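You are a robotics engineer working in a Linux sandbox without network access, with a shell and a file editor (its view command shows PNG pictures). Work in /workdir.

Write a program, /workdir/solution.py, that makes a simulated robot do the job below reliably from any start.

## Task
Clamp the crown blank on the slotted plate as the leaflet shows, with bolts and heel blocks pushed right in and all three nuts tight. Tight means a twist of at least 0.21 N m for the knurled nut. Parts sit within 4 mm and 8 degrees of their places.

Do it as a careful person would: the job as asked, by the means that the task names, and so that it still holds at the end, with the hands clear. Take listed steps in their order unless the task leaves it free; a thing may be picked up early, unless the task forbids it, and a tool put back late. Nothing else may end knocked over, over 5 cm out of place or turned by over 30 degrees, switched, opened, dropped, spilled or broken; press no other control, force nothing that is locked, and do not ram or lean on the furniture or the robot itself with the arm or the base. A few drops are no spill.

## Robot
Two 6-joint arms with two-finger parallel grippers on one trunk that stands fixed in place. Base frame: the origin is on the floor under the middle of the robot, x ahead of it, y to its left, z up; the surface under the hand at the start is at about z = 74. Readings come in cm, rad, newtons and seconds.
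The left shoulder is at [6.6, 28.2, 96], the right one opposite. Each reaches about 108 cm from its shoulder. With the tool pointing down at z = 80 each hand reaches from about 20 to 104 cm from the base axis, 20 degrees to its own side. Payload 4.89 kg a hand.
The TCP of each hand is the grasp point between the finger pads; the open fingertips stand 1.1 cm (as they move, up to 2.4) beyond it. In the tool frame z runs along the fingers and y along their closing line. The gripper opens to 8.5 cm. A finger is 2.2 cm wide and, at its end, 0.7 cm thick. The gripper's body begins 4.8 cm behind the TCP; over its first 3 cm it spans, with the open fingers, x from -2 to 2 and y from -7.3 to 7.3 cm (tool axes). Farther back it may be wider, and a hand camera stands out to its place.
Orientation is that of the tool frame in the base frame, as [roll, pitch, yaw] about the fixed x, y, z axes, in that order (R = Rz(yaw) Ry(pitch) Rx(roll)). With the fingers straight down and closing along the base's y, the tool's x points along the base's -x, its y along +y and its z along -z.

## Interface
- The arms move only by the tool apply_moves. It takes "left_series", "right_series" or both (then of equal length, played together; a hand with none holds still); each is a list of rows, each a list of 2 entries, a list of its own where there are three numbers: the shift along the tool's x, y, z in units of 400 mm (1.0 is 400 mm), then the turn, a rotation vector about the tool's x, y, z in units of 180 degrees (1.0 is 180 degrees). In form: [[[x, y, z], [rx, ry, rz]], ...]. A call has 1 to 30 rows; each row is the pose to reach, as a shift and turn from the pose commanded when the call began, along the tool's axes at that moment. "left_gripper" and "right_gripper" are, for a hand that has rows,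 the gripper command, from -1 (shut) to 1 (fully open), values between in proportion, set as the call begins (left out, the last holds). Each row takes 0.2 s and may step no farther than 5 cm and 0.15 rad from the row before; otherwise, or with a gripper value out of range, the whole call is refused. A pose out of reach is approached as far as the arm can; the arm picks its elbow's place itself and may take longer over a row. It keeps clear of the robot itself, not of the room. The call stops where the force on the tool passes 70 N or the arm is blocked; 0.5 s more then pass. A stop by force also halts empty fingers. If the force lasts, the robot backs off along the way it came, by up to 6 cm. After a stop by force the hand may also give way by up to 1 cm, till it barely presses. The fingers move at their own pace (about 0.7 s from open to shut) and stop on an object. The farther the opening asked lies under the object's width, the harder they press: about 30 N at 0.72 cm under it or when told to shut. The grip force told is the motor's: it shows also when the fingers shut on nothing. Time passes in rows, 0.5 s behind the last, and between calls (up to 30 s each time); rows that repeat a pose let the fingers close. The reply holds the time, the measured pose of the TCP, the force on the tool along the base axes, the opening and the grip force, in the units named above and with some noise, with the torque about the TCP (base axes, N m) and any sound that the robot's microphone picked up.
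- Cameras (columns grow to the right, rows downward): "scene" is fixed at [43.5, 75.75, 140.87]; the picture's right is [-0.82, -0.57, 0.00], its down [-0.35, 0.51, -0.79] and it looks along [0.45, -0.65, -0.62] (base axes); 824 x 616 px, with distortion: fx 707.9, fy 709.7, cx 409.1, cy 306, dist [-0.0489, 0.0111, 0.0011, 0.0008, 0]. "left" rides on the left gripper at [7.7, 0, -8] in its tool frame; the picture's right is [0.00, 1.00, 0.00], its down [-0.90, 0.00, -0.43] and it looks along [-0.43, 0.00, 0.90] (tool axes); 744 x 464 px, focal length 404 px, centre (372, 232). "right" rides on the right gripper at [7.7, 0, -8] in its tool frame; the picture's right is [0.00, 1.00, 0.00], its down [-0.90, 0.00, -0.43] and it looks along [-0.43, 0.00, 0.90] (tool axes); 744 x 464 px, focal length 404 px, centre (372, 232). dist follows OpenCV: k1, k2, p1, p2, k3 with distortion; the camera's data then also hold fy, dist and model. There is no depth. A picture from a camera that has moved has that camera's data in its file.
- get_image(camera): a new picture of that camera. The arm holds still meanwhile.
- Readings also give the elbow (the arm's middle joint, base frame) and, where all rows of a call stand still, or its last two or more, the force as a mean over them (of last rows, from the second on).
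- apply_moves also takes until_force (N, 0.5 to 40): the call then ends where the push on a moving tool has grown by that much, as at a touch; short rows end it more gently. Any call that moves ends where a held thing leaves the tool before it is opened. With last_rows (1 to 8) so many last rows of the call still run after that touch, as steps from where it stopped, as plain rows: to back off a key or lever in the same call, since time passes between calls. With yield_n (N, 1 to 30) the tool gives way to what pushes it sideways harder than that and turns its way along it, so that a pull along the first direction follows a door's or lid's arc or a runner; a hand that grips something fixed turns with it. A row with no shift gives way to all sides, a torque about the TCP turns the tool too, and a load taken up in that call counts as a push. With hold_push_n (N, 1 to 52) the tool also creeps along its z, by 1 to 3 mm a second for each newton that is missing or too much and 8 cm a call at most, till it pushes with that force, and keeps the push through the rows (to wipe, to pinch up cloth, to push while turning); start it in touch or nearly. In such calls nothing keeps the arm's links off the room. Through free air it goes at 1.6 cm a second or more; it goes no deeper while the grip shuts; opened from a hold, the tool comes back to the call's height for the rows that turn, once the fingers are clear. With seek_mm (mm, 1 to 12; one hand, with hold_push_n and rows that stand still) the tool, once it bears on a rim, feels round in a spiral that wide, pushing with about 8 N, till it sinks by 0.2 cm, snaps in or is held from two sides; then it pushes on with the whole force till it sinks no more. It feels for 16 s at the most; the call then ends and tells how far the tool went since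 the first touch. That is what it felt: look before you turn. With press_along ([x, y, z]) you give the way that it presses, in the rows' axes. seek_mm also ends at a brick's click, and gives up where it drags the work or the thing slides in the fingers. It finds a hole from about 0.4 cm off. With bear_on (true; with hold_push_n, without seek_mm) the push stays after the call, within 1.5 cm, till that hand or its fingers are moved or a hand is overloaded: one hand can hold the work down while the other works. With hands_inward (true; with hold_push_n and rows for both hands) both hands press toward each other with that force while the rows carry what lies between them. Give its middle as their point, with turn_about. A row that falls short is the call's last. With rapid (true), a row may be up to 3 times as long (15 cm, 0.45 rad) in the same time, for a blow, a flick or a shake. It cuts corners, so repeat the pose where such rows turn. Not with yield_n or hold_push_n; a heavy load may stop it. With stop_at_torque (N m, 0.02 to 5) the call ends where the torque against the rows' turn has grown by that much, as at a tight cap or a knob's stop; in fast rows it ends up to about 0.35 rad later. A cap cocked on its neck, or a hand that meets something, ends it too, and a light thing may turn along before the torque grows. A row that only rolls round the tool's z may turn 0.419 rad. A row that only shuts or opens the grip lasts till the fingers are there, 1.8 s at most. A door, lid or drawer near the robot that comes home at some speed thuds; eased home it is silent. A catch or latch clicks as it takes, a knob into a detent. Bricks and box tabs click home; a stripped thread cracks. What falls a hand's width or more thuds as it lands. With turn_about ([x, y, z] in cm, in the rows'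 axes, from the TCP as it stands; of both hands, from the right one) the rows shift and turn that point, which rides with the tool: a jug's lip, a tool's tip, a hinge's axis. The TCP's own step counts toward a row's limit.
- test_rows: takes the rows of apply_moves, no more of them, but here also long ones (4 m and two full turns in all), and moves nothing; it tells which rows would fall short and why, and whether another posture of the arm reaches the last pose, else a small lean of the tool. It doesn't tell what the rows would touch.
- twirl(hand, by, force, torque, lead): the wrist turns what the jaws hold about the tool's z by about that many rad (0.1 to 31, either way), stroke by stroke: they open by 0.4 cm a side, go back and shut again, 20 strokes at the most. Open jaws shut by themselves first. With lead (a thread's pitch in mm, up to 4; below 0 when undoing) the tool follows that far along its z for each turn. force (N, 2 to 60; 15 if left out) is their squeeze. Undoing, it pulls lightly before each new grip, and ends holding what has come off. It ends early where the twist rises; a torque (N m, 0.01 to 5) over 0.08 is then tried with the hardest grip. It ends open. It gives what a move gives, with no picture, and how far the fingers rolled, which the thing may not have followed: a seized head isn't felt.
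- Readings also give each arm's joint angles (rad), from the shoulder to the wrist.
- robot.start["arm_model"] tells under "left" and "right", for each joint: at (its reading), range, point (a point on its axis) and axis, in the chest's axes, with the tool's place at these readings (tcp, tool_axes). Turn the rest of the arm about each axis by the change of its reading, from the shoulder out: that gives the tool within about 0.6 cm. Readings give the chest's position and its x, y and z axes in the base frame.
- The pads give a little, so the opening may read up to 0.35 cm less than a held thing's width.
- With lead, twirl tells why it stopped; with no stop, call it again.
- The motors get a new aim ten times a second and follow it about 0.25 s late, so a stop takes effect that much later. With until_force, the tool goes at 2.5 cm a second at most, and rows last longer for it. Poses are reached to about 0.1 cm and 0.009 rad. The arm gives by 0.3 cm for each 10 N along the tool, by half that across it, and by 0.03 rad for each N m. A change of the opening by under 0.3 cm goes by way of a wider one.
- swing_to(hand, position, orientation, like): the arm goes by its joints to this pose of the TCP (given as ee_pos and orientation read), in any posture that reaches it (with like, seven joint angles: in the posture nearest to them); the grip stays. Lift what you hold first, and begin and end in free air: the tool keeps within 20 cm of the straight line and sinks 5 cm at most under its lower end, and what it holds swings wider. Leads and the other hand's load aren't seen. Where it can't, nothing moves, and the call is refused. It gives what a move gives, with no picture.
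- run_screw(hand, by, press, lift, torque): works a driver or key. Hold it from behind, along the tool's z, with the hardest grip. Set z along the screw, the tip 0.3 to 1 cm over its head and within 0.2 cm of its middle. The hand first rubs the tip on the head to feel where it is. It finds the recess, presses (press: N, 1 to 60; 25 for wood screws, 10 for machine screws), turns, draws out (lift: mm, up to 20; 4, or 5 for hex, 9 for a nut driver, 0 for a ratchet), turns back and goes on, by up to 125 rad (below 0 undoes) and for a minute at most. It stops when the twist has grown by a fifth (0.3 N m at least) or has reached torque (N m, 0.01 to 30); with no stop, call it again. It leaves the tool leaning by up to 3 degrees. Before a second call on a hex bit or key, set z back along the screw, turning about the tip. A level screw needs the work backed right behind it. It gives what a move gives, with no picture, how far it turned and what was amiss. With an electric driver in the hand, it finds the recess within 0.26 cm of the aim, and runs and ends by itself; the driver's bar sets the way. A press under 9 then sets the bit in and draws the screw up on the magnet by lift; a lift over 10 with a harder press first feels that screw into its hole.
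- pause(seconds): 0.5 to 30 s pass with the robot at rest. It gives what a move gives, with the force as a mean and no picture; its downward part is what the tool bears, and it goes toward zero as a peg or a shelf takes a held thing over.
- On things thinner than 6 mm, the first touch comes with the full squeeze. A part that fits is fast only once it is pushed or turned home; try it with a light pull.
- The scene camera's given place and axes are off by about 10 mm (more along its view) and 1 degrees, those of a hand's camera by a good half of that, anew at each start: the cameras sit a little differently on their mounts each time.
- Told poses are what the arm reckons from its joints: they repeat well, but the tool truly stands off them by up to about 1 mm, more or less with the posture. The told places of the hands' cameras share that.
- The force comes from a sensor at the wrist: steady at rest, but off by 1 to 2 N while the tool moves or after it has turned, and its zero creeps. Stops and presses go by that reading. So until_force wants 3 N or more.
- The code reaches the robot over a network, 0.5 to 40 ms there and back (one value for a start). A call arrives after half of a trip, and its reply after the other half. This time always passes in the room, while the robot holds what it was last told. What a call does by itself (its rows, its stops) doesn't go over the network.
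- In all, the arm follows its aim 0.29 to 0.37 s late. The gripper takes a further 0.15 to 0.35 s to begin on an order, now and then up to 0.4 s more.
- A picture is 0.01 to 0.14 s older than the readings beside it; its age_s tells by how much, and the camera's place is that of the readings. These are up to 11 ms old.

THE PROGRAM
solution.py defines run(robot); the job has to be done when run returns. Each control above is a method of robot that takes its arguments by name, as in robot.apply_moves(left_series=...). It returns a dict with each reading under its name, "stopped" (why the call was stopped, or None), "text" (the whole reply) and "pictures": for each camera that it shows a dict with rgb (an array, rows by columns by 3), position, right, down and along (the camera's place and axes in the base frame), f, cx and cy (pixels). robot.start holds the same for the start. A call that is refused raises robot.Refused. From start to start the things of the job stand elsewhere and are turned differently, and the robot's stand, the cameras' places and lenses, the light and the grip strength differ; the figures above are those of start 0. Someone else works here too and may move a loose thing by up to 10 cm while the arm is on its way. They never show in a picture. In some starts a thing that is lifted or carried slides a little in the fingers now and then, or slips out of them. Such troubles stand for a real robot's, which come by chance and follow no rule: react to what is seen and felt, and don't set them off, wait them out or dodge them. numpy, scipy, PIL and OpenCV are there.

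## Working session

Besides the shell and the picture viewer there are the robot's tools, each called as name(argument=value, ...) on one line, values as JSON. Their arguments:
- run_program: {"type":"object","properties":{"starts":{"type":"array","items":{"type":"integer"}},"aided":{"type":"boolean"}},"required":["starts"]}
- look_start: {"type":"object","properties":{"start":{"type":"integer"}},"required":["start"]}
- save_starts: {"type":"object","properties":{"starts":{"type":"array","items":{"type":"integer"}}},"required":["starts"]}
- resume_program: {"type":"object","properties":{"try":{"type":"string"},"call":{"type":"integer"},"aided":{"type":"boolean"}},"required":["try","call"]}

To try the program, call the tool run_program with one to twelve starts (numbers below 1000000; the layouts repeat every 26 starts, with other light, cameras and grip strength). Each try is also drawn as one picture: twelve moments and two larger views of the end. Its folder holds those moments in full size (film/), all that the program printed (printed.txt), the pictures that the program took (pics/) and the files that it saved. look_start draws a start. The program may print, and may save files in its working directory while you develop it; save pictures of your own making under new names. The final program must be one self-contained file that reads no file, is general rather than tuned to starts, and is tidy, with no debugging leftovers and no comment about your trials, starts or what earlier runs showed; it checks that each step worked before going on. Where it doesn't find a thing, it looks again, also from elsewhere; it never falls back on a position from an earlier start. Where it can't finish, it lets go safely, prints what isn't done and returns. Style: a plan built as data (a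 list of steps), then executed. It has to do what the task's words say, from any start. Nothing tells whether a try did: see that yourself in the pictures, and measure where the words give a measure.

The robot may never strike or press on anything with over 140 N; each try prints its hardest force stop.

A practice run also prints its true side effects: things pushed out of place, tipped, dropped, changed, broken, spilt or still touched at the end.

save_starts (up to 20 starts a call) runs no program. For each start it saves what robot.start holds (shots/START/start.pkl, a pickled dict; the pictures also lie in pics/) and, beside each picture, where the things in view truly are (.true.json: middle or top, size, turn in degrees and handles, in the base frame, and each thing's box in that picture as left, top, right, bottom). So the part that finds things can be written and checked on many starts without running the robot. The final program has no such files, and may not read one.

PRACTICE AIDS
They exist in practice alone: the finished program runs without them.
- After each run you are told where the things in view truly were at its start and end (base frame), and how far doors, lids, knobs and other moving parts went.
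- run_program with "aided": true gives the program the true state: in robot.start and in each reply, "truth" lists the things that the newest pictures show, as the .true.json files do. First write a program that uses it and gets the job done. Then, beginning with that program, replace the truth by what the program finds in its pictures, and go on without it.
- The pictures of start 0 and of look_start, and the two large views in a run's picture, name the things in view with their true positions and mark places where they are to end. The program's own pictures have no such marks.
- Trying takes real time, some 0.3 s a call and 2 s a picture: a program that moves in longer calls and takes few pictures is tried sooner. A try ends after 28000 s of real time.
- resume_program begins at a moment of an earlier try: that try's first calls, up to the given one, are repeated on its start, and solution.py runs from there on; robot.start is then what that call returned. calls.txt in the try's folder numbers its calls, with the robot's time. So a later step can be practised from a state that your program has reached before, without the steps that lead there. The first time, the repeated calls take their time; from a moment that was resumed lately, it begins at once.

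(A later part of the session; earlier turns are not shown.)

run_program(starts=[114,123,124,125,127,128,129,130,131,132], aided=true)

```text
start 114: the program ran to its end; ended at 1019 s after 556 calls; force stops 0; side effects: none; picture: runs/019_start114/film.png
truly, at the start (base frame, cm): crown blank middle [72.0, -20.9, 75.9], turned -162.0 degrees; rest button middle [76.8, -46.3, 75.1], turned 46.0 degrees; tee bolt middle [95.7, 13.5, 77.9], turned -14.0 degrees; heel block middle [84.6, 12.8, 76.2], turned 28.0 degrees; strap clamp middle [65.0, 12.8, 74.7], turned 79.0 degrees; clamp washer middle [92.9, -31.7, 76.0], turned -115.0 degrees; rest button middle [67.5, -40.0, 75.1], turned -49.0 degrees; tee bolt middle [88.2, 8.1, 77.9], turned -31.0 degrees; heel block middle [72.7, 11.9, 76.2], turned -5.0 degrees; strap clamp middle [79.9, 24.7, 74.7], turned 22.0 degrees; clamp washer middle [90.7, -36.4, 76.0], turned -115.0 degrees; rest button middle [97.3, -20.6, 75.1], turned 22.0 degrees; tee bolt middle [97.6, 23.1, 77.9], turned -9.0 degrees; heel block middle [84.3, 30.0, 76.2], turned -102.0 degrees; strap clamp middle [77.6, 33.8, 74.7], turned -137.0 degrees; clamp washer middle [88.5, -41.1, 76.0], turned -115.0 degrees
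truly, at the end (base frame, cm): crown blank middle [83.0, -6.0, 79.8], turned -147.0 degrees; tee bolt middle [77.4, -6.0, 79.1], turned -2.0 degrees; heel block middle [87.0, 0.9, 77.4], turned 60.0 degrees; strap clamp middle [86.0, -11.2, 80.2], turned -60.0 degrees; clamp washer middle [77.4, -6.0, 81.1], turned -74.0 degrees; tee bolt middle [85.8, -10.9, 79.1], turned -61.0 degrees; heel block middle [86.9, -12.9, 77.4], turned -60.0 degrees; strap clamp middle [86.0, -0.8, 80.2], turned 60.0 degrees; clamp washer middle [85.9, -10.9, 81.1], turned -123.0 degrees; rest button middle [81.5, -8.7, 76.8], turned 56.0 degrees; tee bolt middle [85.8, -1.1, 79.1], turned 58.0 degrees; heel block middle [75.0, -6.0, 77.4], turned 179.0 degrees; strap clamp middle [77.0, -6.0, 80.2], turned -179.0 degrees; clamp washer middle [85.9, -1.1, 81.1], turned -87.0 degrees; knurled nut middle [85.8, -1.1, 82.9], turned -94.0 degrees; knurled nut middle [85.8, -10.9, 82.9], turned -139.0 degrees

start 123: the program ran to its end; ended at 559 s after 310 calls; force stops 0; side effects: none; picture: runs/019_start123/film.png
truly, at the start (base frame, cm): crown blank middle [77.5, -9.4, 75.9], turned -81.0 degrees; rest button middle [73.5, 4.0, 76.3], turned 64.0 degrees; tee bolt middle [76.3, 31.0, 77.9], turned -10.0 degrees; heel block middle [81.6, 24.5, 76.2], turned 81.0 degrees; strap clamp middle [66.9, 20.2, 74.7], turned -143.0 degrees; clamp washer middle [101.0, -13.7, 76.0], turned -122.0 degrees; rest button middle [61.7, -15.1, 75.1], turned -125.0 degrees; tee bolt middle [86.4, 27.9, 77.9], turned -39.0 degrees; heel block middle [86.9, 22.2, 76.2], turned -6.0 degrees; strap clamp middle [67.0, 35.2, 74.7], turned -160.0 degrees; clamp washer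 middle [98.2, -18.1, 76.0], turned -122.0 degrees; rest button middle [70.8, 8.8, 76.3], turned 131.0 degrees; tee bolt middle [94.9, 30.3, 77.9], turned 15.0 degrees; heel block middle [78.7, 39.9, 76.2], turned -23.0 degrees; strap clamp middle [79.8, 48.2, 74.7], turned -34.0 degrees; clamp washer middle [95.5, -22.5, 76.0], turned -122.0 degrees
truly, at the end (base frame, cm): crown blank middle [83.0, 9.0, 79.8], turned -66.0 degrees; heel block middle [75.0, 9.0, 77.4], turned 0.0 degrees; strap clamp middle [76.9, 9.0, 80.2], turned 179.0 degrees; clamp washer middle [77.3, 8.9, 81.1], turned -120.0 degrees; tee bolt middle [85.8, 13.9, 79.1], turned 59.0 degrees; heel block middle [87.0, 2.1, 77.4], turned -60.0 degrees; strap clamp middle [86.0, 14.2, 80.2], turned 60.0 degrees; clamp washer middle [85.8, 13.9, 81.1], turned -90.0 degrees; rest button middle [81.4, 11.7, 76.8], turned 101.0 degrees; tee bolt middle [77.4, 9.0, 79.1], turned -2.0 degrees; heel block middle [87.0, 15.9, 77.4], turned 60.0 degrees; strap clamp middle [86.1, 3.8, 80.2], turned -59.0 degrees; clamp washer middle [85.8, 4.1, 81.1], turned -90.0 degrees; knurled nut middle [85.8, 13.9, 82.9], turned -90.0 degrees; knurled nut middle [77.4, 9.0, 82.9], turned -33.0 degrees; knurled nut middle [85.8, 4.1, 82.9], turned 61.0 degrees

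start 124: the program ran to its end; ended at 783 s after 405 calls; force stops 0; side effects: none; picture: runs/019_start124/film.png
truly, at the start (base frame, cm): crown blank middle [77.5, -13.6, 75.9], turned 111.0 degrees; rest button middle [62.1, -5.8, 75.1], turned -42.0 degrees; tee bolt middle [85.8, 23.6, 77.9], turned 11.0 degrees; heel block middle [83.4, 29.9, 76.2], turned -35.0 degrees; strap clamp middle [68.7, 27.5, 74.7], turned 83.0 degrees; clamp washer middle [96.1, -9.9, 76.0], turned -87.0 degrees; rest button middle [69.9, -21.5, 75.1], turned 174.0 degrees; tee bolt middle [97.3, 26.7, 77.9], turned -25.0 degrees; heel block middle [76.0, 26.1, 76.2], turned -19.0 degrees; strap clamp middle [76.7, 37.7, 74.7], turned -84.0 degrees; clamp washer middle [96.4, -15.1, 76.0], turned -87.0 degrees; rest button middle [62.5, -11.2, 75.1], turned -163.0 degrees; tee bolt middle [90.0, 35.7, 77.9], turned 30.0 degrees; heel block middle [83.1, 36.2, 76.2], turned 4.0 degrees; strap clamp middle [66.6, 50.0, 74.7], turned 146.0 degrees; clamp washer middle [96.7, -20.3, 76.0], turned -87.0 degrees
truly, at the end (base frame, cm): crown blank middle [83.0, 9.0, 79.8], turned 120.0 degrees; tee bolt middle [85.8, 4.1, 79.1], turned -62.0 degrees; heel block middle [87.0, 15.9, 77.4], turned 60.0 degrees; strap clamp middle [86.1, 3.7, 80.2], turned -60.0 degrees; clamp washer middle [85.9, 13.9, 81.1], turned -60.0 degrees; tee bolt middle [77.3, 9.0, 79.1], turned 180.0 degrees; heel block middle [87.0, 2.0, 77.4], turned -60.0 degrees; strap clamp middle [86.0, 14.3, 80.2], turned 59.0 degrees; clamp washer middle [85.9, 4.1, 81.1], turned -60.0 degrees; rest button middle [81.5, 11.7, 76.8], turned 164.0 degrees; tee bolt middle [85.8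, 13.9, 79.1], turned 58.0 degrees; heel block middle [75.0, 9.0, 77.4], turned 0.0 degrees; strap clamp middle [76.9, 9.0, 80.2], turned 180.0 degrees; clamp washer middle [77.3, 9.0, 81.1], turned -93.0 degrees; knurled nut middle [77.3, 9.0, 82.9], turned -132.0 degrees; knurled nut middle [85.8, 13.9, 82.9], turned 135.0 degrees

start 125: the program ran to its end; ended at 1157 s after 464 calls; force stops 0; side effects: none; picture: runs/019_start125/film.png
truly, at the start (base frame, cm): crown blank middle [68.1, -13.2, 75.9], turned -76.0 degrees; rest button middle [93.1, 9.4, 75.1], turned 103.0 degrees; tee bolt middle [86.8, 12.4, 77.9], turned -35.0 degrees; heel block middle [72.6, 18.3, 76.2], turned 33.0 degrees; strap clamp middle [69.1, 7.1, 74.7], turned -176.0 degrees; clamp washer middle [94.9, -15.5, 76.0], turned -90.0 degrees; rest button middle [101.0, -25.5, 75.1], turned 64.0 degrees; tee bolt middle [95.5, 19.6, 77.9], turned -24.0 degrees; heel block middle [80.7, 24.2, 76.2], turned 3.0 degrees; strap clamp middle [77.2, 12.9, 74.7], turned 17.0 degrees; clamp washer middle [94.9, -20.7, 76.0], turned -90.0 degrees; rest button middle [82.9, -31.6, 75.1], turned 9.0 degrees; tee bolt middle [93.8, 34.2, 77.9], turned -31.0 degrees; heel block middle [87.2, 36.7, 76.2], turned 3.0 degrees; strap clamp middle [74.7, 41.3, 74.7], turned -35.0 degrees; clamp washer middle [95.0, -25.9, 76.0], turned -90.0 degrees
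truly, at the end (base frame, cm): crown blank middle [83.0, -1.0, 79.8], turned -77.0 degrees; rest button middle [81.5, -3.7, 76.8], turned 12.0 degrees; tee bolt middle [85.8, 3.9, 79.1], turned 60.0 degrees; heel block middle [86.9, -7.9, 77.4], turned -60.0 degrees; strap clamp middle [86.0, -6.2, 80.2], turned -60.0 degrees; clamp washer middle [89.0, -3.2, 77.1], turned -77.0 degrees; tee bolt middle [85.8, -5.9, 79.1], turned -60.0 degrees; heel block middle [75.1, -1.0, 77.4], turned 0.0 degrees; strap clamp middle [77.0, -1.0, 80.2], turned -180.0 degrees; clamp washer middle [87.9, -10.5, 75.4], turned 64.0 degrees; tee bolt middle [77.4, -1.0, 79.1], turned 0.0 degrees; heel block middle [86.9, 5.9, 77.4], turned 60.0 degrees; strap clamp middle [86.0, 4.2, 80.2], turned 60.0 degrees; clamp washer middle [85.8, -5.9, 81.1], turned -48.0 degrees; knurled nut middle [92.6, -36.2, 74.8], turned -24.0 degrees; knurled nut middle [68.1, -42.9, 74.8], turned -104.0 degrees

start 127: the program ran to its end; ended at 966 s after 470 calls; force stops 0; side effects: none; picture: runs/019_start127/film.png
truly, at the start (base frame, cm): crown blank middle [81.8, -27.2, 75.9], turned -101.0 degrees; rest button middle [99.3, -43.9, 75.1], turned 173.0 degrees; tee bolt middle [98.7, 10.6, 77.9], turned 18.0 degrees; heel block middle [86.1, 15.8, 76.2], turned -10.0 degrees; strap clamp middle [72.4, 8.0, 74.7], turned 179.0 degrees; clamp washer middle [95.2, -23.4, 76.0], turned -77.0 degrees; rest button middle [78.0, -19.9, 75.1], turned 93.0 degrees; tee bolt middle [94.5, 20.4, 77.9], turned -19.0 degrees; heel block middle [90.9, 8.9, 76.2], turned 13.0 degrees; strap clamp middle [75.0, 18.4, 74.7], turned -153.0 degrees; clamp washer middle [96.4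, -28.5, 76.0], turned -77.0 degrees; rest button middle [90.6, -40.6, 75.1], turned 141.0 degrees; tee bolt middle [91.1, 15.5, 77.9], turned 39.0 degrees; heel block middle [89.1, 21.9, 76.2], turned -8.0 degrees; strap clamp middle [83.0, 25.5, 74.7], turned 140.0 degrees; clamp washer middle [97.5, -33.5, 76.0], turned -77.0 degrees
truly, at the end (base frame, cm): crown blank middle [88.0, -6.0, 79.8], turned -86.0 degrees; tee bolt middle [82.4, -6.0, 79.2], turned -2.0 degrees; heel block middle [92.0, -12.9, 77.4], turned -61.0 degrees; strap clamp middle [91.1, -11.3, 80.2], turned -60.0 degrees; clamp washer middle [82.3, -6.1, 81.1], turned -45.0 degrees; tee bolt middle [90.8, -10.9, 79.1], turned -62.0 degrees; heel block middle [80.0, -6.0, 77.4], turned 180.0 degrees; strap clamp middle [81.9, -6.0, 80.2], turned 180.0 degrees; clamp washer middle [90.8, -10.9, 81.1], turned -48.0 degrees; rest button middle [86.4, -8.7, 76.8], turned -158.0 degrees; heel block middle [92.0, 0.9, 77.4], turned 60.0 degrees; strap clamp middle [91.0, -0.7, 80.2], turned 60.0 degrees; clamp washer middle [90.8, -1.1, 81.1], turned -62.0 degrees; knurled nut middle [90.8, -1.1, 82.9], turned -106.0 degrees; knurled nut middle [82.3, -6.0, 82.9], turned 82.0 degrees; knurled nut middle [90.8, -10.9, 82.9], turned -120.0 degrees

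start 128: the program ran to its end; ended at 980 s after 296 calls; force stops 0; side effects: none; picture: runs/019_start128/film.png
truly, at the start (base frame, cm): crown blank middle [73.0, -14.8, 75.9], turned 25.0 degrees; rest button middle [97.4, 9.9, 75.1], turned -88.0 degrees; tee bolt middle [85.4, 19.9, 77.9], turned 18.0 degrees; heel block middle [75.7, 14.6, 76.2], turned 19.0 degrees; strap clamp middle [67.7, 6.3, 74.7], turned -56.0 degrees; clamp washer middle [93.6, -23.2, 76.0], turned -96.0 degrees; rest button middle [64.7, -5.9, 75.1], turned -178.0 degrees; tee bolt middle [95.1, 16.0, 77.9], turned -17.0 degrees; heel block middle [79.9, 24.3, 76.2], turned 1.0 degrees; strap clamp middle [72.9, 21.9, 74.7], turned -24.0 degrees; clamp washer middle [93.1, -28.4, 76.0], turned -96.0 degrees; rest button middle [87.2, -15.3, 75.1], turned 72.0 degrees; tee bolt middle [87.8, 32.4, 77.9], turned -16.0 degrees; heel block middle [93.5, 23.9, 76.2], turned 76.0 degrees; strap clamp middle [67.3, 32.7, 74.7], turned -159.0 degrees; clamp washer middle [92.6, -33.5, 76.0], turned -96.0 degrees
truly, at the end (base frame, cm): crown blank middle [83.0, -1.0, 79.8], turned 18.0 degrees; rest button middle [81.4, -3.7, 76.8], turned -10.0 degrees; tee bolt middle [87.5, 11.8, 74.7], turned -102.0 degrees; heel block middle [75.7, 14.6, 76.2], turned 19.0 degrees; strap clamp middle [67.7, 6.3, 74.7], turned -56.0 degrees; clamp washer middle [93.6, -23.2, 76.0], turned -96.0 degrees; rest button middle [81.4, 1.7, 76.8], turned 124.0 degrees; tee bolt middle [85.8, 3.9, 79.1], turned 60.0 degrees; heel block middle [79.9, 24.3, 76.2], turned 1.0 degrees; strap clamp middle [72.9, 21.9, 74.7], turned -24.0 degrees; clamp washer middle [93.1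, -28.4, 76.0], turned -96.0 degrees; tee bolt middle [85.8, -5.9, 79.1], turned -60.0 degrees; heel block middle [90.6, 30.1, 76.2], turned 0.0 degrees; strap clamp middle [67.3, 32.7, 74.7], turned -159.0 degrees; clamp washer middle [92.6, -33.5, 76.0], turned -96.0 degrees; knurled nut middle [81.5, -41.5, 74.8], turned 121.0 degrees

start 129: the program ran to its end; ended at 889 s after 492 calls; force stops 0; side effects: none; picture: runs/019_start129/film.png
truly, at the start (base frame, cm): crown blank middle [77.4, -20.3, 75.9], turned 76.0 degrees; rest button middle [81.4, -34.8, 75.1], turned 44.0 degrees; tee bolt middle [95.5, 14.5, 77.9], turned 33.0 degrees; heel block middle [78.8, 14.2, 76.2], turned 32.0 degrees; strap clamp middle [65.7, 8.1, 74.7], turned -176.0 degrees; clamp washer middle [94.2, -15.7, 76.0], turned -84.0 degrees; rest button middle [65.6, -11.5, 75.1], turned 38.0 degrees; tee bolt middle [97.7, 26.2, 77.9], turned -35.0 degrees; heel block middle [79.5, 27.8, 76.2], turned 10.0 degrees; strap clamp middle [70.4, 30.1, 74.7], turned -170.0 degrees; clamp washer middle [94.7, -20.9, 76.0], turned -84.0 degrees; rest button middle [98.5, -9.5, 75.1], turned 80.0 degrees; tee bolt middle [83.7, 29.3, 77.9], turned -6.0 degrees; heel block middle [81.6, 34.9, 76.2], turned 107.0 degrees; strap clamp middle [75.2, 40.0, 74.7], turned -178.0 degrees; clamp washer middle [95.2, -26.0, 76.0], turned -84.0 degrees
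truly, at the end (base frame, cm): crown blank middle [83.0, -1.0, 79.8], turned 25.0 degrees; rest button middle [81.4, -3.7, 76.8], turned 89.0 degrees; tee bolt middle [77.3, -1.0, 79.1], turned 178.0 degrees; heel block middle [87.0, 6.0, 77.4], turned 59.0 degrees; strap clamp middle [86.0, -6.3, 80.2], turned -60.0 degrees; clamp washer middle [77.4, -1.0, 81.1], turned -80.0 degrees; rest button middle [81.4, 1.7, 76.8], turned -22.0 degrees; tee bolt middle [85.9, 4.0, 79.1], turned 58.0 degrees; heel block middle [87.0, -7.9, 77.4], turned -60.0 degrees; strap clamp middle [76.9, -1.0, 80.2], turned 180.0 degrees; clamp washer middle [85.8, -5.9, 81.1], turned -60.0 degrees; tee bolt middle [85.8, -5.9, 79.1], turned -61.0 degrees; heel block middle [75.0, -1.0, 77.4], turned 180.0 degrees; strap clamp middle [86.1, 4.3, 80.2], turned 59.0 degrees; clamp washer middle [85.9, 3.9, 81.1], turned -61.0 degrees; knurled nut middle [85.9, 4.0, 82.9], turned -116.0 degrees

start 130: the program ran to its end; ended at 863 s after 475 calls; force stops 0; side effects: none; picture: runs/019_start130/film.png
truly, at the start (base frame, cm): crown blank middle [79.1, -5.6, 75.9], turned 169.0 degrees; rest button middle [67.2, -10.2, 75.1], turned 113.0 degrees; tee bolt middle [93.6, 27.5, 77.9], turned -13.0 degrees; heel block middle [72.8, 16.9, 76.2], turned 15.0 degrees; strap clamp middle [72.0, 29.0, 74.7], turned 92.0 degrees; clamp washer middle [93.3, -9.1, 76.0], turned -81.0 degrees; rest button middle [67.1, 0.2, 75.1], turned -38.0 degrees; tee bolt middle [87.6, 39.4, 77.9], turned 4.0 degrees; heel block middle [85.5, 27.9, 76.2], turned 13.0 degrees; strap clamp middle [78.6, 39.7, 74.7], turned -149.0 degrees; clamp washer middle [94.1, -14.2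, 76.0], turned -81.0 degrees; rest button middle [79.2, 2.2, 76.3], turned -18.0 degrees; tee bolt middle [105.1, 39.8, 77.9], turned -19.0 degrees; heel block middle [86.6, 34.9, 76.2], turned -5.0 degrees; strap clamp middle [70.6, 38.6, 74.7], turned 15.0 degrees; clamp washer middle [95.0, -19.3, 76.0], turned -81.0 degrees
truly, at the end (base frame, cm): crown blank middle [88.0, 9.0, 79.8], turned 164.0 degrees; tee bolt middle [90.8, 13.9, 79.1], turned 58.0 degrees; heel block middle [92.0, 15.9, 77.4], turned 60.0 degrees; strap clamp middle [81.9, 9.0, 80.2], turned 180.0 degrees; clamp washer middle [82.3, 8.9, 81.1], turned -70.0 degrees; rest button middle [86.4, 6.3, 76.8], turned 33.0 degrees; tee bolt middle [90.8, 4.1, 79.1], turned -62.0 degrees; heel block middle [80.0, 9.0, 77.4], turned 0.0 degrees; strap clamp middle [91.1, 14.2, 80.2], turned 59.0 degrees; clamp washer middle [90.8, 4.1, 81.1], turned -59.0 degrees; tee bolt middle [82.4, 9.0, 79.1], turned 0.0 degrees; heel block middle [92.0, 2.1, 77.4], turned -61.0 degrees; strap clamp middle [91.1, 3.7, 80.2], turned -60.0 degrees; clamp washer middle [90.8, 13.8, 81.1], turned -62.0 degrees; knurled nut middle [82.4, 9.0, 82.9], turned -102.0 degrees; knurled nut middle [90.8, 13.9, 82.9], turned -25.0 degrees

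start 131: the program ran to its end; ended at 303 s after 147 calls; force stops 0; side effects: none; picture: runs/019_start131/film.png
truly, at the start (base frame, cm): crown blank middle [77.0, -15.7, 75.9], turned -70.0 degrees; rest button middle [94.8, -26.7, 75.1], turned 81.0 degrees; tee bolt middle [96.4, 13.8, 77.9], turned 30.0 degrees; heel block middle [70.3, 15.4, 76.2], turned -6.0 degrees; strap clamp middle [64.0, 19.1, 74.7], turned -86.0 degrees; clamp washer middle [93.3, -9.6, 76.0], turned -77.0 degrees; rest button middle [99.3, -26.3, 75.1], turned 72.0 degrees; tee bolt middle [94.9, 24.9, 77.9], turned 30.0 degrees; heel block middle [73.7, 22.3, 76.2], turned -39.0 degrees; strap clamp middle [68.1, 30.2, 74.7], turned -154.0 degrees; clamp washer middle [94.5, -14.7, 76.0], turned -77.0 degrees; rest button middle [67.1, -34.1, 75.1], turned 53.0 degrees; tee bolt middle [84.7, 30.7, 77.9], turned 16.0 degrees; heel block middle [77.9, 37.6, 76.2], turned 87.0 degrees; strap clamp middle [66.5, 40.1, 74.7], turned -138.0 degrees; clamp washer middle [95.7, -19.7, 76.0], turned -77.0 degrees
truly, at the end (base frame, cm): crown blank middle [77.0, -15.7, 75.9], turned -70.0 degrees; rest button middle [103.0, -24.2, 74.8], turned 173.0 degrees; tee bolt middle [96.4, 13.8, 77.9], turned 30.0 degrees; heel block middle [70.3, 15.4, 76.2], turned -6.0 degrees; strap clamp middle [64.0, 19.1, 74.7], turned -86.0 degrees; clamp washer middle [93.3, -9.6, 76.0], turned -77.0 degrees; rest button middle [81.5, 1.3, 76.8], turned 150.0 degrees; tee bolt middle [94.9, 24.9, 77.9], turned 30.0 degrees; heel block middle [73.7, 22.3, 76.2], turned -39.0 degrees; strap clamp middle [68.1, 30.2, 74.7], turned -154.0 degrees; clamp washer middle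 [94.5, -14.7, 76.0], turned -77.0 degrees; rest button middle [81.4, 6.7, 76.8], turned -170.0 degrees; tee bolt middle [84.7, 30.7, 77.9], turned 16.0 degrees; heel block middle [77.9, 37.6, 76.2], turned 87.0 degrees; strap clamp middle [66.5, 40.1, 74.7], turned -138.0 degrees; clamp washer middle [95.7, -19.7, 76.0], turned -77.0 degrees

start 132: the program ran to its end; ended at 1132 s after 555 calls; force stops 0; side effects: none; picture: runs/019_start132/film.png
truly, at the start (base frame, cm): crown blank middle [77.5, -19.9, 75.9], turned -72.0 degrees; rest button middle [66.0, -8.1, 75.1], turned 5.0 degrees; tee bolt middle [82.2, 19.8, 77.9], turned -32.0 degrees; heel block middle [75.0, 10.3, 76.2], turned 16.0 degrees; strap clamp middle [68.3, 15.2, 74.7], turned -136.0 degrees; clamp washer middle [93.3, -20.1, 76.0], turned -85.0 degrees; rest button middle [99.8, -24.6, 75.1], turned -87.0 degrees; tee bolt middle [91.3, 27.7, 77.9], turned -35.0 degrees; heel block middle [80.8, 13.0, 76.2], turned -30.0 degrees; strap clamp middle [81.0, 27.0, 74.7], turned -6.0 degrees; clamp washer middle [93.8, -25.3, 76.0], turned -85.0 degrees; rest button middle [69.1, -12.3, 75.1], turned -165.0 degrees; tee bolt middle [78.8, 35.7, 77.9], turned -2.0 degrees; heel block middle [72.7, 30.7, 76.2], turned -29.0 degrees; strap clamp middle [65.6, 33.2, 74.7], turned 30.0 degrees; clamp washer middle [94.2, -30.4, 76.0], turned -85.0 degrees
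truly, at the end (base frame, cm): crown blank middle [83.0, -1.0, 79.8], turned -56.0 degrees; rest button middle [81.4, -3.7, 76.8], turned 33.0 degrees; tee bolt middle [85.8, 3.9, 79.1], turned 58.0 degrees; heel block middle [86.9, -7.9, 77.4], turned -60.0 degrees; strap clamp middle [86.0, -6.2, 80.2], turned -60.0 degrees; clamp washer middle [85.8, 3.9, 81.1], turned -58.0 degrees; tee bolt middle [77.4, -1.0, 79.1], turned -2.0 degrees; heel block middle [87.0, 5.9, 77.4], turned 60.0 degrees; strap clamp middle [86.0, 4.2, 80.2], turned 59.0 degrees; clamp washer middle [85.9, -5.8, 81.1], turned -37.0 degrees; tee bolt middle [85.8, -5.8, 79.1], turned -60.0 degrees; heel block middle [75.0, -1.0, 77.4], turned 0.0 degrees; strap clamp middle [76.9, -1.0, 80.2], turned -180.0 degrees; clamp washer middle [77.4, -1.1, 81.1], turned -18.0 degrees; knurled nut middle [77.4, -1.0, 82.9], turned -85.0 degrees; knurled nut middle [85.8, -5.8, 82.9], turned 120.0 degrees
```

```bash
cd /workdir; python3 s.py '019*' | grep -v ': slipped$' | cut -c1-170 | uniq -c | sed 's/^ *1 //'
```

```text
# 019_start114 [556 1019] end
  [30 41] plan rest button R from [76.8 -46.5 75.1] to [81.5 -3.5 76.2] 1s
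   [38 82] DROP rest button [77.6 -39.2 86.1]
   [49 96] stock 1s {} ['rest button [71.8 -56.8 75.1] .75']
   [77 142] plan rest button* R cost 7.9 tilt(36,-54) from [71.8 -56.8 75.1] to [65.3 -12.4 74.8] 2s
   seat the rest button of the near slot: the fingers did not close on the rest button as they should
   [91 167] stock 0s {} ['rest button [71.7 -56.7 75.1] .73']
   [91 167] plan rest button* R cost 7.9 tilt(36,-54) from [71.7 -56.7 75.1] to [65.3 -12.4 74.8] 2s
   seat the rest button of the near slot: the fingers did not close on the rest button as they should
   [105 193] stock 0s {} ['rest button [71.8 -56.7 75.1] .71']
   [105 193] plan rest button* R cost 7.9 tilt(36,-54) from [71.8 -56.7 75.1] to [65.3 -12.4 74.8] 2s
   seat the rest button of the near slot: the rest button does not go into its place
   [135 244] stock 0s {} ['rest button [65 -12.1 74.8] .60']
   [135 244] plan rest button* R cost 7.5 tilt(-48,42) from [65 -12.1 74.8] to [65 -12 74.] 2s
  [254 468] plan heel block L from [84.4 29.8 76.2] to [75.1 -6.2 75.2] 0s
   [263 487] DROP heel block [79.4 15.4 85.7]
  [334 618] plan strap clamp L from [77.7 33.7 74.7] to [77.4 -6.2 79.5] 0s
   [343 636] ! [] heard: thud
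   [343 636] DROP strap clamp [77.4 15.9 86.6]
   [354 650] stock 0s {} ['strap clamp [77.9 24.2 75.2] .74']
   [354 650] plan strap clamp* L cost 11.4 tilt(41,-49) from [77.9 24.2 75.2] to [68.4 18 74.] 15s
   [361 683] ! [] stopped in row 12 : the held thing left the tool
   seat the strap clamp of the near slot: the part slipped out of the fingers
  [428 791] plan knurled nut R from [68.8 -31.4 74.8] to [85.8 -11 82.1] 0s
   [435 804] ! [] stopped in row 4 : the held thing left the tool
   seat the knurled nut of the right slot: the part slipped out of the fingers
   [445 817] stock 1s {} ['knurled nut [67.8 -36 75.4] .58']
  [460 842] plan knurled nut R from [77 -36.6 74.8] to [85.8 -1.3 82.1] 0s
   [468 857] ! [] heard: thud
   [468 857] DROP knurled nut [79.5 -26 89.9]
   [479 871] stock 0s {} ['knurled nut [67.8 -36 75.4] .58']
  [494 898] plan knurled nut R from [67.8 -36 75.4] to [77.4 -6.2 82.1] 0s
   [501 913] ! [] heard: thud|stopped in row 14 : the held thing left the tool
   seat the knurled nut of the near slot: the part slipped out of the fingers
   [511 927] stock 0s {} ['knurled nut [71.2 -24.9 74.8] .70']
   [511 927] plan knurled nut* R cost 6.8 tilt(-47,43) from [71.2 -24.9 74.8] to [64.2 -12.2 75.4] 1s
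  [539 980] plan knurled nut R from [65 -37.8 75.4] to [77.4 -6.2 82.1] 1s
   [547 1000] in_hand .23 .83 d [.21 -0 -.09] ry -.01 err[-8.61 -4.82 3.61]
# 019_start123 [310 560] end
# 019_start124 [405 783] end
  [30 41] plan rest button L from [62.1 -5.8 75.] to [81.5 11.7 76.1] 1s
   [33 63] confirm False .02 d [0 0 .] err[-4.36 1.53 -.1] tilt3
   seat the rest button of the right slot: the rest button is no longer where it was
   [41 75] stock 0s {} ['rest button [67.7 -7.7 74.7] .58']
   [69 122] plan rest button* R cost 6.7 tilt(-33,42) from [67.7 -7.7 74.7] to [69.5 -4.5 73.9] 2s
  [143 265] plan tee bolt L from [97.4 26.8 77.9] to [77.4 9.1 75.1] 0s
   [151 281] ! [] heard: thud
   [151 281] DROP tee bolt [87.6 20.2 91.4]
   [162 296] stock 0s {} ['tee bolt [91.3 22.8 74.6] .66']
   [162 296] plan tee bolt* L cost 12.0 tilt(-45,49) from [91.3 22.8 74.6] to [65 -22.5 73.9] 33s
  [193 394] plan heel block L from [83.1 36.3 76.1] to [87 2.2 75.1] 0s
   [201 410] DROP heel block [87.6 3.8 91.6]
   [212 426] stock 1s {} ['heel block [101.2 11.9 75.1] .70']
   [242 480] plan heel block* L cost 8.1 tilt(-41,49) from [101.2 11.9 75.1] to [63.5 12 73.9] 1s
# 019_start125 [464 1157] end
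  [44 87] plan rest button L from [93 9.4 75.] to [81.3 -3.7 76.1] 0s
   [56 129] ! ['seek_mm'] : [.01, -.06, .02]
  [90 183] plan tee bolt L from [95.4 19.5 77.9] to [85.7 -5.9 75.1] 1s
   [99 204] ! [] heard: thud
   [99 204] DROP tee bolt [92.5 6.6 88.7]
  [140 279] plan tee bolt L from [93.8 34.2 77.9] to [77.3 -1 75.1] 0s
   [148 295] ! [] heard: thud
   [148 295] DROP tee bolt [87.5 24.8 88.7]
  [174 340] plan heel block R from [72.5 18.4 76.1] to [86.8 -7.9 75.1] 0s
   [183 360] in_hand .26 .73 d [.03 0 .26] ry -.00 err[-0 -.14 -.02]/0 tilt1
  [206 402] plan heel block L from [80.7 24.2 76.1] to [75 -1 75.1] 0s
   [214 416] DROP heel block [74.8 7.3 85.6]
   [225 430] stock 1s {} ['heel block [80.2 21.5 75.1] .65']
   [239 456] plan heel block* L cost 7.7 tilt(41,-49) from [63.5 -21 75.1] to [66.5 -13.5 73.9] 1s
  [314 604] plan washer R from [94.8 -25.8 75.9] to [85.7 -5.9 81.5] 1s
   [326 628] ! ['seek_mm'] : [.07, .1, -1.63]|stopped in row 2 : it sank and bears again, or is held from two sides
  [331 632] plan washer R from [94.7 -20.6 75.9] to [85.7 3.8 81.5] 0s
   [339 645] DROP washer [88.6 -4.4 86.5]
   [350 660] stock 0s {'washer': np.int64(1)} []
  [350 660] plan washer R from [94.9 -15.6 75.9] to [85.7 3.8 81.5] 3s
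   [358 678] DROP washer [85.2 3.7 88.]
   [369 692] stock 0s {'washer': np.int64(1)} []
   [369 692] plan washer* R cost 7.6 tilt(0,0) from [87.8 -10.5 75.3] to [71 -16.5 73.9] 32s
   [371 728] confirm False .09 d [0 0 .] err[-.06 -.03 -.06] tilt180
   seat the washer of the left slot: the washer is no longer where it was
   [379 741] stock 0s {'washer': np.int64(1)} []
   [379 741] plan washer* R cost 7.8 tilt(0,0) from [87.8 -10.5 75.3] to [71 -16.5 73.9] 31s
   [381 776] confirm False .06 d [0 0 .] err[-.06 .01 -.06] tilt180
   seat the washer of the left slot: the washer is no longer where it was
   [389 789] stock 0s {'washer': np.int64(1)} []
   [389 789] plan washer* R cost 7.7 tilt(0,0) from [87.9 -10.5 75.3] to [71 -16.5 73.9] 31s
   [391 825] confirm False .04 d [0 0 .] err[-.05 0 -.06] tilt180
   seat the washer of the left slot: the washer is no longer where it was
   [399 838] stock 0s {'washer': np.int64(1)} []
   [399 838] plan washer* R cost 7.9 tilt(0,0) from [87.8 -10.5 75.3] to [71 -16.5 73.9] 30s
   [401 874] confirm False .00 d [0 0 .] err[-.06 .05 -.06] tilt180
   seat the washer of the left slot: the washer is no longer where it was
   [409 887] stock 0s {'washer': np.int64(1)} []
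   [409 887] plan washer* R cost 7.8 tilt(0,0) from [87.8 -10.5 75.3] to [71 -16.5 73.9] 28s
   [411 922] confirm False .00 d [0 0 .] err[-.12 .02 -.06] tilt180
   seat the washer of the left slot: the washer is no longer where it was
   [419 935] stock 0s {'washer': np.int64(1)} []
   [419 935] plan washer* R cost 7.8 tilt(0,0) from [87.8 -10.5 75.3] to [71 -16.5 73.9] 21s
   [421 964] confirm False .07 d [0 0 .] err[-.07 .02 -.06] tilt180
   seat the washer of the left slot: the washer is no longer where it was
   [429 977] stock 0s {'washer': np.int64(1)} []
   [429 977] plan washer* R cost 7.8 tilt(0,0) from [87.8 -10.5 75.3] to [71 -16.5 73.9] 24s
   [431 1010] confirm False .05 d [0 0 .] err[-.07 .01 -.06] tilt180
   seat the washer of the left slot: the washer is no longer where it was
   [439 1023] stock 1s {'washer': np.int64(1)} []
   [439 1023] plan washer* R cost 7.7 tilt(0,0) from [87.8 -10.5 75.3] to [71 -16.5 73.9] 26s
   [441 1057] confirm False .07 d [0 0 .] err[-.07 -0 -.06] tilt180
   seat the washer of the left slot: the washer is no longer where it was
   [449 1070] stock 0s {'washer': np.int64(1)} []
   [449 1070] plan washer* R cost 7.7 tilt(0,0) from [87.8 -10.5 75.3] to [71 -16.5 73.9] 23s
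   [451 1101] confirm False .09 d [0 0 .] err[-.07 -0 -.06] tilt180
   seat the washer of the left slot: the washer is no longer where it was
   [459 1114] stock 0s {'washer': np.int64(1)} []
   [459 1114] plan washer* R cost 7.8 tilt(0,0) from [87.9 -10.5 75.3] to [71 -16.5 73.9] 28s
   [461 1150] confirm False .07 d [0 0 .] err[-.05 .01 -.06] tilt180
   seat the washer of the left slot: the washer is no longer where it was
   Not done: seat the washer of the left slot; seat the washer of the near slot; seat the knurled nut of the right slot; seat the knurled nut of the left slot; seat the k
# 019_start127 [470 966] end
  [58 121] plan rest button R from [99.4 -43.9 75.1] to [91.2 -6 76.1] 0s
   [60 125] confirm False .00 d [0 0 .] err[-4.07 -4.22 -.02]
   seat the rest button of the near slot: the rest button is no longer where it was
  [111 225] plan tee bolt R from [69.4 0 77.9] to [90.9 -10.8 75.2] 2s
   [120 247] ! [] heard: thud
   [120 247] DROP tee bolt [78.7 -5.9 91.6]
   [146 297] plan tee bolt* L cost 5.5 tilt(7,7) from [91.3 15.6 77.9] to [69.5 0 74.] 28s
  [193 435] plan heel block R from [91.1 9 76.1] to [92 -12.8 75.2] 1s
   [202 456] ! [] heard: thud
   [202 456] DROP heel block [91.4 .1 91.8]
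   [213 471] stock 1s {} ['heel block [76.7 7 76.1] .66']
   [259 578] plan heel block* R cost 6.1 tilt(47,-43) from [76.7 7 76.1] to [71.6 -9.6 75.1] 1s
   [267 598] DROP heel block [70.8 -6.7 82.3]
   [278 614] stock 0s {} ['heel block [69.9 -8.1 75.1] .64']
  [349 762] plan strap clamp R from [75.1 18.6 74.7] to [82.5 -6 79.5] 0s
   [357 779] ! [] heard: thud
   [357 779] DROP strap clamp [78.3 6.3 87.6]
# 019_start128 [296 980] end
  [44 87] plan rest button R from [87.2 -15.5 75.1] to [81.4 -3.8 76.2] 0s
   [52 102] DROP rest button [81.4 -3.8 83.]
   [63 117] stock 1s {} ['rest button [85.6 -14.6 74.8] .59']
   [78 146] plan rest button* R cost 8.1 tilt(-48,42) from [85.6 -14.6 74.8] to [65 -7.5 74.] 1s
  [107 198] plan crown blank R from [72.9 -15 75.9] to [83 -1.1 78.] 0s
   [115 212] DROP crown blank [80.4 -4.6 86.4]
   [126 227] stock 1s {'crown blank': 1} []
  [156 293] plan tee bolt L from [85.4 19.8 78.] to [85.8 3.7 75.2] 0s
   [164 310] ! [] heard: thud
   [164 310] DROP tee bolt [88.6 8.6 88.6]
   [175 325] stock 1s {} ['tee bolt [91.8 16.7 74.7] .66', 'tee bolt [99.5 19.8 74.7] .67']
   [175 325] plan tee bolt* L cost 10.1 tilt(-45,49) from [91.8 16.7 74.7] to [66.5 -18 74.] 12s
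   [183 353] ! [] heard: thud
   [183 353] DROP tee bolt [88 12.6 94.3]
   [194 369] stock 1s {} ['tee bolt [99.6 19.8 74.7] .69', 'tee bolt [96.7 10.2 74.7] .68']
  [208 400] plan tee bolt* L from [96.7 10.2 74.7] to [67.4 -13.5 75.] 7s
   [216 426] DROP tee bolt [78.7 -2.4 92.7]
   [227 442] stock 1s {} ['tee bolt [99.6 19.9 74.7] .68', 'tee bolt [87.5 11.7 74.7] .62']
   [227 442] plan tee bolt* L cost 5.9 tilt(-6,-6) from [99.6 19.9 74.7] to [67.3 -14.5 75.] 56s
   [242 503] plan tee bolt* L cost 9.6 tilt(45,-49) from [63.6 -13.5 74.7] to [63.5 16.5 74.] 48s
  [256 559] plan tee bolt L from [63.5 16.4 78.] to [85.8 3.7 75.2] 0s
     12    seat the tee bolt of the near slot: no hand can get at a tee bolt
   Not done: seat the tee bolt of the near slot; seat the heel block of the right slot; seat the heel block of the left slot; seat the heel block of the near slot; seat t
# 019_start129 [492 889] end
   [30 43] stock 23s {'washer': 3} []
  [58 114] plan rest button R from [98.6 -9.3 75.1] to [86.2 -.8 76.1] 0s
   [66 127] DROP rest button [92 -5.2 83.4]
   [77 142] stock 1s {'washer': 3} ['rest button [98.5 -13.4 75.1] .75']
   [77 142] plan rest button* R cost 7.9 tilt(36,-54) from [98.5 -13.4 75.1] to [65.8 -5.3 74.8] 2s
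   seat the rest button of the near slot: the rest button does not go into its place
   [107 195] stock 2s {'washer': np.int64(2)} ['rest button [64.8 -4.7 74.8] .62']
   [107 195] plan rest button* R cost 7.8 tilt(-48,42) from [64.8 -4.7 74.8] to [65 -6 74.] 2s
  [135 242] plan crown blank R from [77.5 -20.2 75.8] to [83.1 -.8 77.9] 0s
   [143 256] DROP crown blank [81.9 -4.7 86.4]
   [154 271] stock 1s {} ['crown blank [78.9 -16 76.5] .82']
  [199 361] plan tee bolt L from [95.6 14.7 77.9] to [77.5 -.8 75.2] 0s
   [207 376] ! [] heard: thud
   [207 376] DROP tee bolt [84.5 8.1 91.4]
   [218 391] stock 0s {} ['tee bolt [100.3 15.8 74.8] .67']
   [233 426] plan tee bolt* L cost 8.6 tilt(40,-56) from [65 37.6 74.8] to [68 19.5 74.] 1s
  [262 482] plan heel block R from [78.9 14.4 76.1] to [87.1 -7.7 75.2] 0s
   [265 491] confirm False .00 d [0 0 .] err[-4.29 -.58 -.09]/8
   seat the heel block of the right slot: the heel block is no longer where it was
  [406 742] plan knurled nut R from [65.9 -29 74.8] to [85.9 -5.7 82.] 1s
   [414 757] DROP knurled nut [75.8 -17.4 86.8]
  [425 773] plan knurled nut R from [74.4 -30 74.8] to [85.9 -5.7 82.] 0s
   [433 789] ! [] heard: thud
   [433 789] DROP knurled nut [85.8 -5.7 88.2]
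# 019_start130 [475 863] end
  [45 87] plan rest button L from [67.1 .2 75.2] to [86.5 6.4 76.2] 0s
   [56 107] ! ['seek_mm'] : [.02, -.01, -.8]|stopped in row 2 : it sank and bears again, or is held from two sides
  [75 139] plan crown blank L from [79.2 -5.5 75.9] to [88 9 78.1] 0s
   [83 154] DROP crown blank [87.8 9.1 86.5]
  [168 311] plan heel block L from [85.5 28 76.2] to [92 15.9 75.3] 0s
   [176 326] DROP heel block [89.4 23.1 85.7]
  [231 415] plan strap clamp L from [78.6 39.7 74.8] to [90.8 13.9 79.6] 0s
   [239 433] in_hand .31 .79 d [-.07 -.01 .3] ry -.01 err[-.12 -0 .]/0
  [318 566] plan knurled nut L from [82.7 -21.6 74.9] to [90.8 13.9 82.1] 0s
   [326 580] ! [] heard: thud
   [326 580] DROP knurled nut [84.6 -11.8 90.]
   [337 595] stock 0s {} ['knurled nut [71.7 -1.6 74.9] .62']
   [368 653] plan knurled nut* L cost 6.9 tilt(-47,43) from [71.7 -1.6 74.9] to [68.7 6.2 75.4] 1s
   [376 667] DROP knurled nut [70.4 -.2 80.8]
   [387 684] stock 0s {} ['knurled nut [72.5 -1.4 74.9] .69']
   [387 684] plan knurled nut* L cost 6.9 tilt(-47,43) from [72.5 -1.4 74.9] to [68.7 6.2 75.4] 1s
   [395 702] DROP knurled nut [71 -.1 80.8]
   [406 719] stock 0s {} ['knurled nut [73.4 -4.3 74.9] .67']
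   [406 719] plan knurled nut* L cost 7.0 tilt(-47,43) from [73.4 -4.3 74.9] to [68.7 4.7 75.4] 1s
   [408 727] confirm False .40 d [0 0 .] 
   seat the knurled nut of the near slot: the knurled nut is no longer where it was
   [416 741] stock 1s {} ['knurled nut [73.5 -4.3 74.9] .68']
   [416 741] plan knurled nut* L cost 7.0 tilt(-47,43) from [73.5 -4.3 74.9] to [68.7 4.7 75.4] 2s
   [418 748] confirm False .29 d [0 0 .] 
   seat the knurled nut of the near slot: the knurled nut is no longer where it was
   [426 762] stock 1s {} ['knurled nut [73.5 -4.3 74.9] .69']
   [426 762] plan knurled nut* L cost 7.0 tilt(-47,43) from [73.5 -4.3 74.9] to [68.7 4.7 75.4] 1s
   [428 769] confirm False .48 d [0 0 .] 
   seat the knurled nut of the near slot: the knurled nut is no longer where it was
   [436 784] stock 1s {} ['knurled nut [73.4 -4.3 74.9] .68']
   [436 784] plan knurled nut* L cost 7.0 tilt(-47,43) from [73.4 -4.3 74.9] to [68.7 4.7 75.4] 1s
   [450 812] confirm False .21 d [0 0 .] 
   seat the knurled nut of the near slot: the knurled nut is not where it was put
   [458 826] stock 1s {} ['knurled nut [69.6 4.4 75.4] .54']
   [458 826] plan knurled nut R cost 7.9 tilt(-41,49) from [69.6 4.4 75.4] to [82.4 9 82.1] 1s
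# 019_start131 [147 304] end
  [30 42] plan rest button R from [67.1 -34 75.1] to [81.5 6.7 76.1] 1s
   [32 62] confirm False .01 d [0 0 .] err[4.97 .05 -.04] tilt5
   seat the rest button of the right slot: the rest button is no longer where it was
   [40 74] stock 0s {} ['rest button [61 -34.1 74.7] .61']
  [40 74] plan rest button R from [94.9 -26.7 75.1] to [81.5 6.7 76.1] 1s
   [48 89] DROP rest button [90.4 -15.5 86.1]
   [59 102] stock 1s {} ['rest button [61 -34.1 74.7] .61', 'rest button [103 -24.2 74.8] .54']
  [59 102] plan rest button R from [99.3 -26.3 75.1] to [81.5 6.7 76.1] 1s
   [67 120] DROP rest button [88.4 -6 86.2]
   [78 135] stock 2s {} ['rest button [61 -34.1 74.7] .61', 'rest button [103 -24.2 74.8] .57', 'rest button [91 -13.5 75.7] .54']
   [92 167] plan rest button* R cost 8.0 tilt(26,-49) from [91 -13.5 75.7] to [68 -7.5 74.] 4s
  [106 195] plan rest button R from [68 -7.5 75.1] to [81.5 1.3 76.1] 1s
   [117 218] ! ['seek_mm'] : [.01, .08, .01]|stopped in row 2 : it sank and bears again, or is held from two sides
     12    seat the rest button of the near slot: no hand can get at a rest button
   Not done: seat the rest button of the near slot; seat the crown blank; seat the tee bolt of the right slot; seat the tee bolt of the left slot; seat the tee bolt of th
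# 019_start132 [555 1132] end
  [117 216] plan tee bolt L from [91.4 27.7 78.] to [77.4 -1 75.2] 0s
   [125 231] ! [] heard: thud
   [125 231] DROP tee bolt [85.9 20 90.1]
  [136 245] plan tee bolt L from [89.5 24.9 78.] to [77.4 -1 75.2] 0s
   [144 260] ! [] heard: thud
   [144 260] DROP tee bolt [84.1 17.3 90.1]
  [155 274] plan tee bolt L from [86.4 20.1 78.] to [77.4 -1 75.2] 0s
   [163 290] ! [] heard: thud
   [163 290] DROP tee bolt [80.8 12.3 90.2]
   [174 304] stock 1s {'tee bolt': 1} []
   [174 304] stock 6s {'tee bolt': 1} []
   [182 319] stock 10s {'tee bolt': 1} []
   [182 319] stock 18s {'tee bolt': 1} []
   [191 358] stock 14s {'tee bolt': 1} []
   [191 358] stock 24s {'tee bolt': 1} []
   seat the tee bolt of the near slot: no tee bolt is to be found
   [199 400] stock 1s {'tee bolt': 1} []
   [199 400] stock 6s {'tee bolt': 1} []
   [207 416] stock 2s {'tee bolt': 1} []
   [207 416] stock 10s {'tee bolt': 1} []
   [216 441] stock 3s {'tee bolt': 1} []
   [216 441] stock 16s {'tee bolt': 1} []
   seat the tee bolt of the near slot: no tee bolt is to be found
   [224 472] stock 1s {'tee bolt': 1} []
   [224 472] stock 6s {'tee bolt': 1} []
   [232 488] stock 9s {'tee bolt': 1} []
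   [232 488] stock 10s {} ['tee bolt [81.8 11.9 75.6] .59']
   [232 488] plan heel block* L cost .5 tilt(0,0) from [80.6 13 76.2] to [92 24 74.] 164s
   [246 538] plan tee bolt* L cost 8.7 tilt(-38,42) from [81.8 11.9 75.6] to [63.5 -9 74.] 15s
  [352 757] plan strap clamp L from [65.6 33.2 74.7] to [77.4 -1 79.5] 0s
   [361 776] ! [] heard: thud
   [361 776] DROP strap clamp [67 29.3 87.]
   [372 792] stock 0s {} ['strap clamp [65.7 32.7 75.2] .77']
   [372 792] plan strap clamp* L cost 11.3 tilt(-48,42) from [65.7 32.7 75.2] to [71 16.1 74.] 14s
  [386 832] plan strap clamp L from [71 16.4 74.7] to [77.4 -1 79.5] 0s
   [394 846] ! [] heard: thud
   [394 846] DROP strap clamp [72.2 13 88.2]
   [405 860] stock 0s {} ['strap clamp [73.2 17.3 75.2] .76']
   [405 860] plan strap clamp* L cost 11.3 tilt(-48,42) from [73.2 17.3 75.2] to [71 16.1 74.] 11s
  [433 919] plan washer R from [94.3 -30.4 76.] to [85.8 -5.8 81.6] 1s
   [442 937] ! [] heard: thud
   [442 937] DROP washer [85.8 -6.1 87.8]
  [510 1045] plan knurled nut L from [65.6 -19.8 74.8] to [85.8 3.9 82.1] 0s
   [513 1054] confirm False .00 d [0 0 .] 
   seat the knurled nut of the left slot: the knurled nut is no longer where it was
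```

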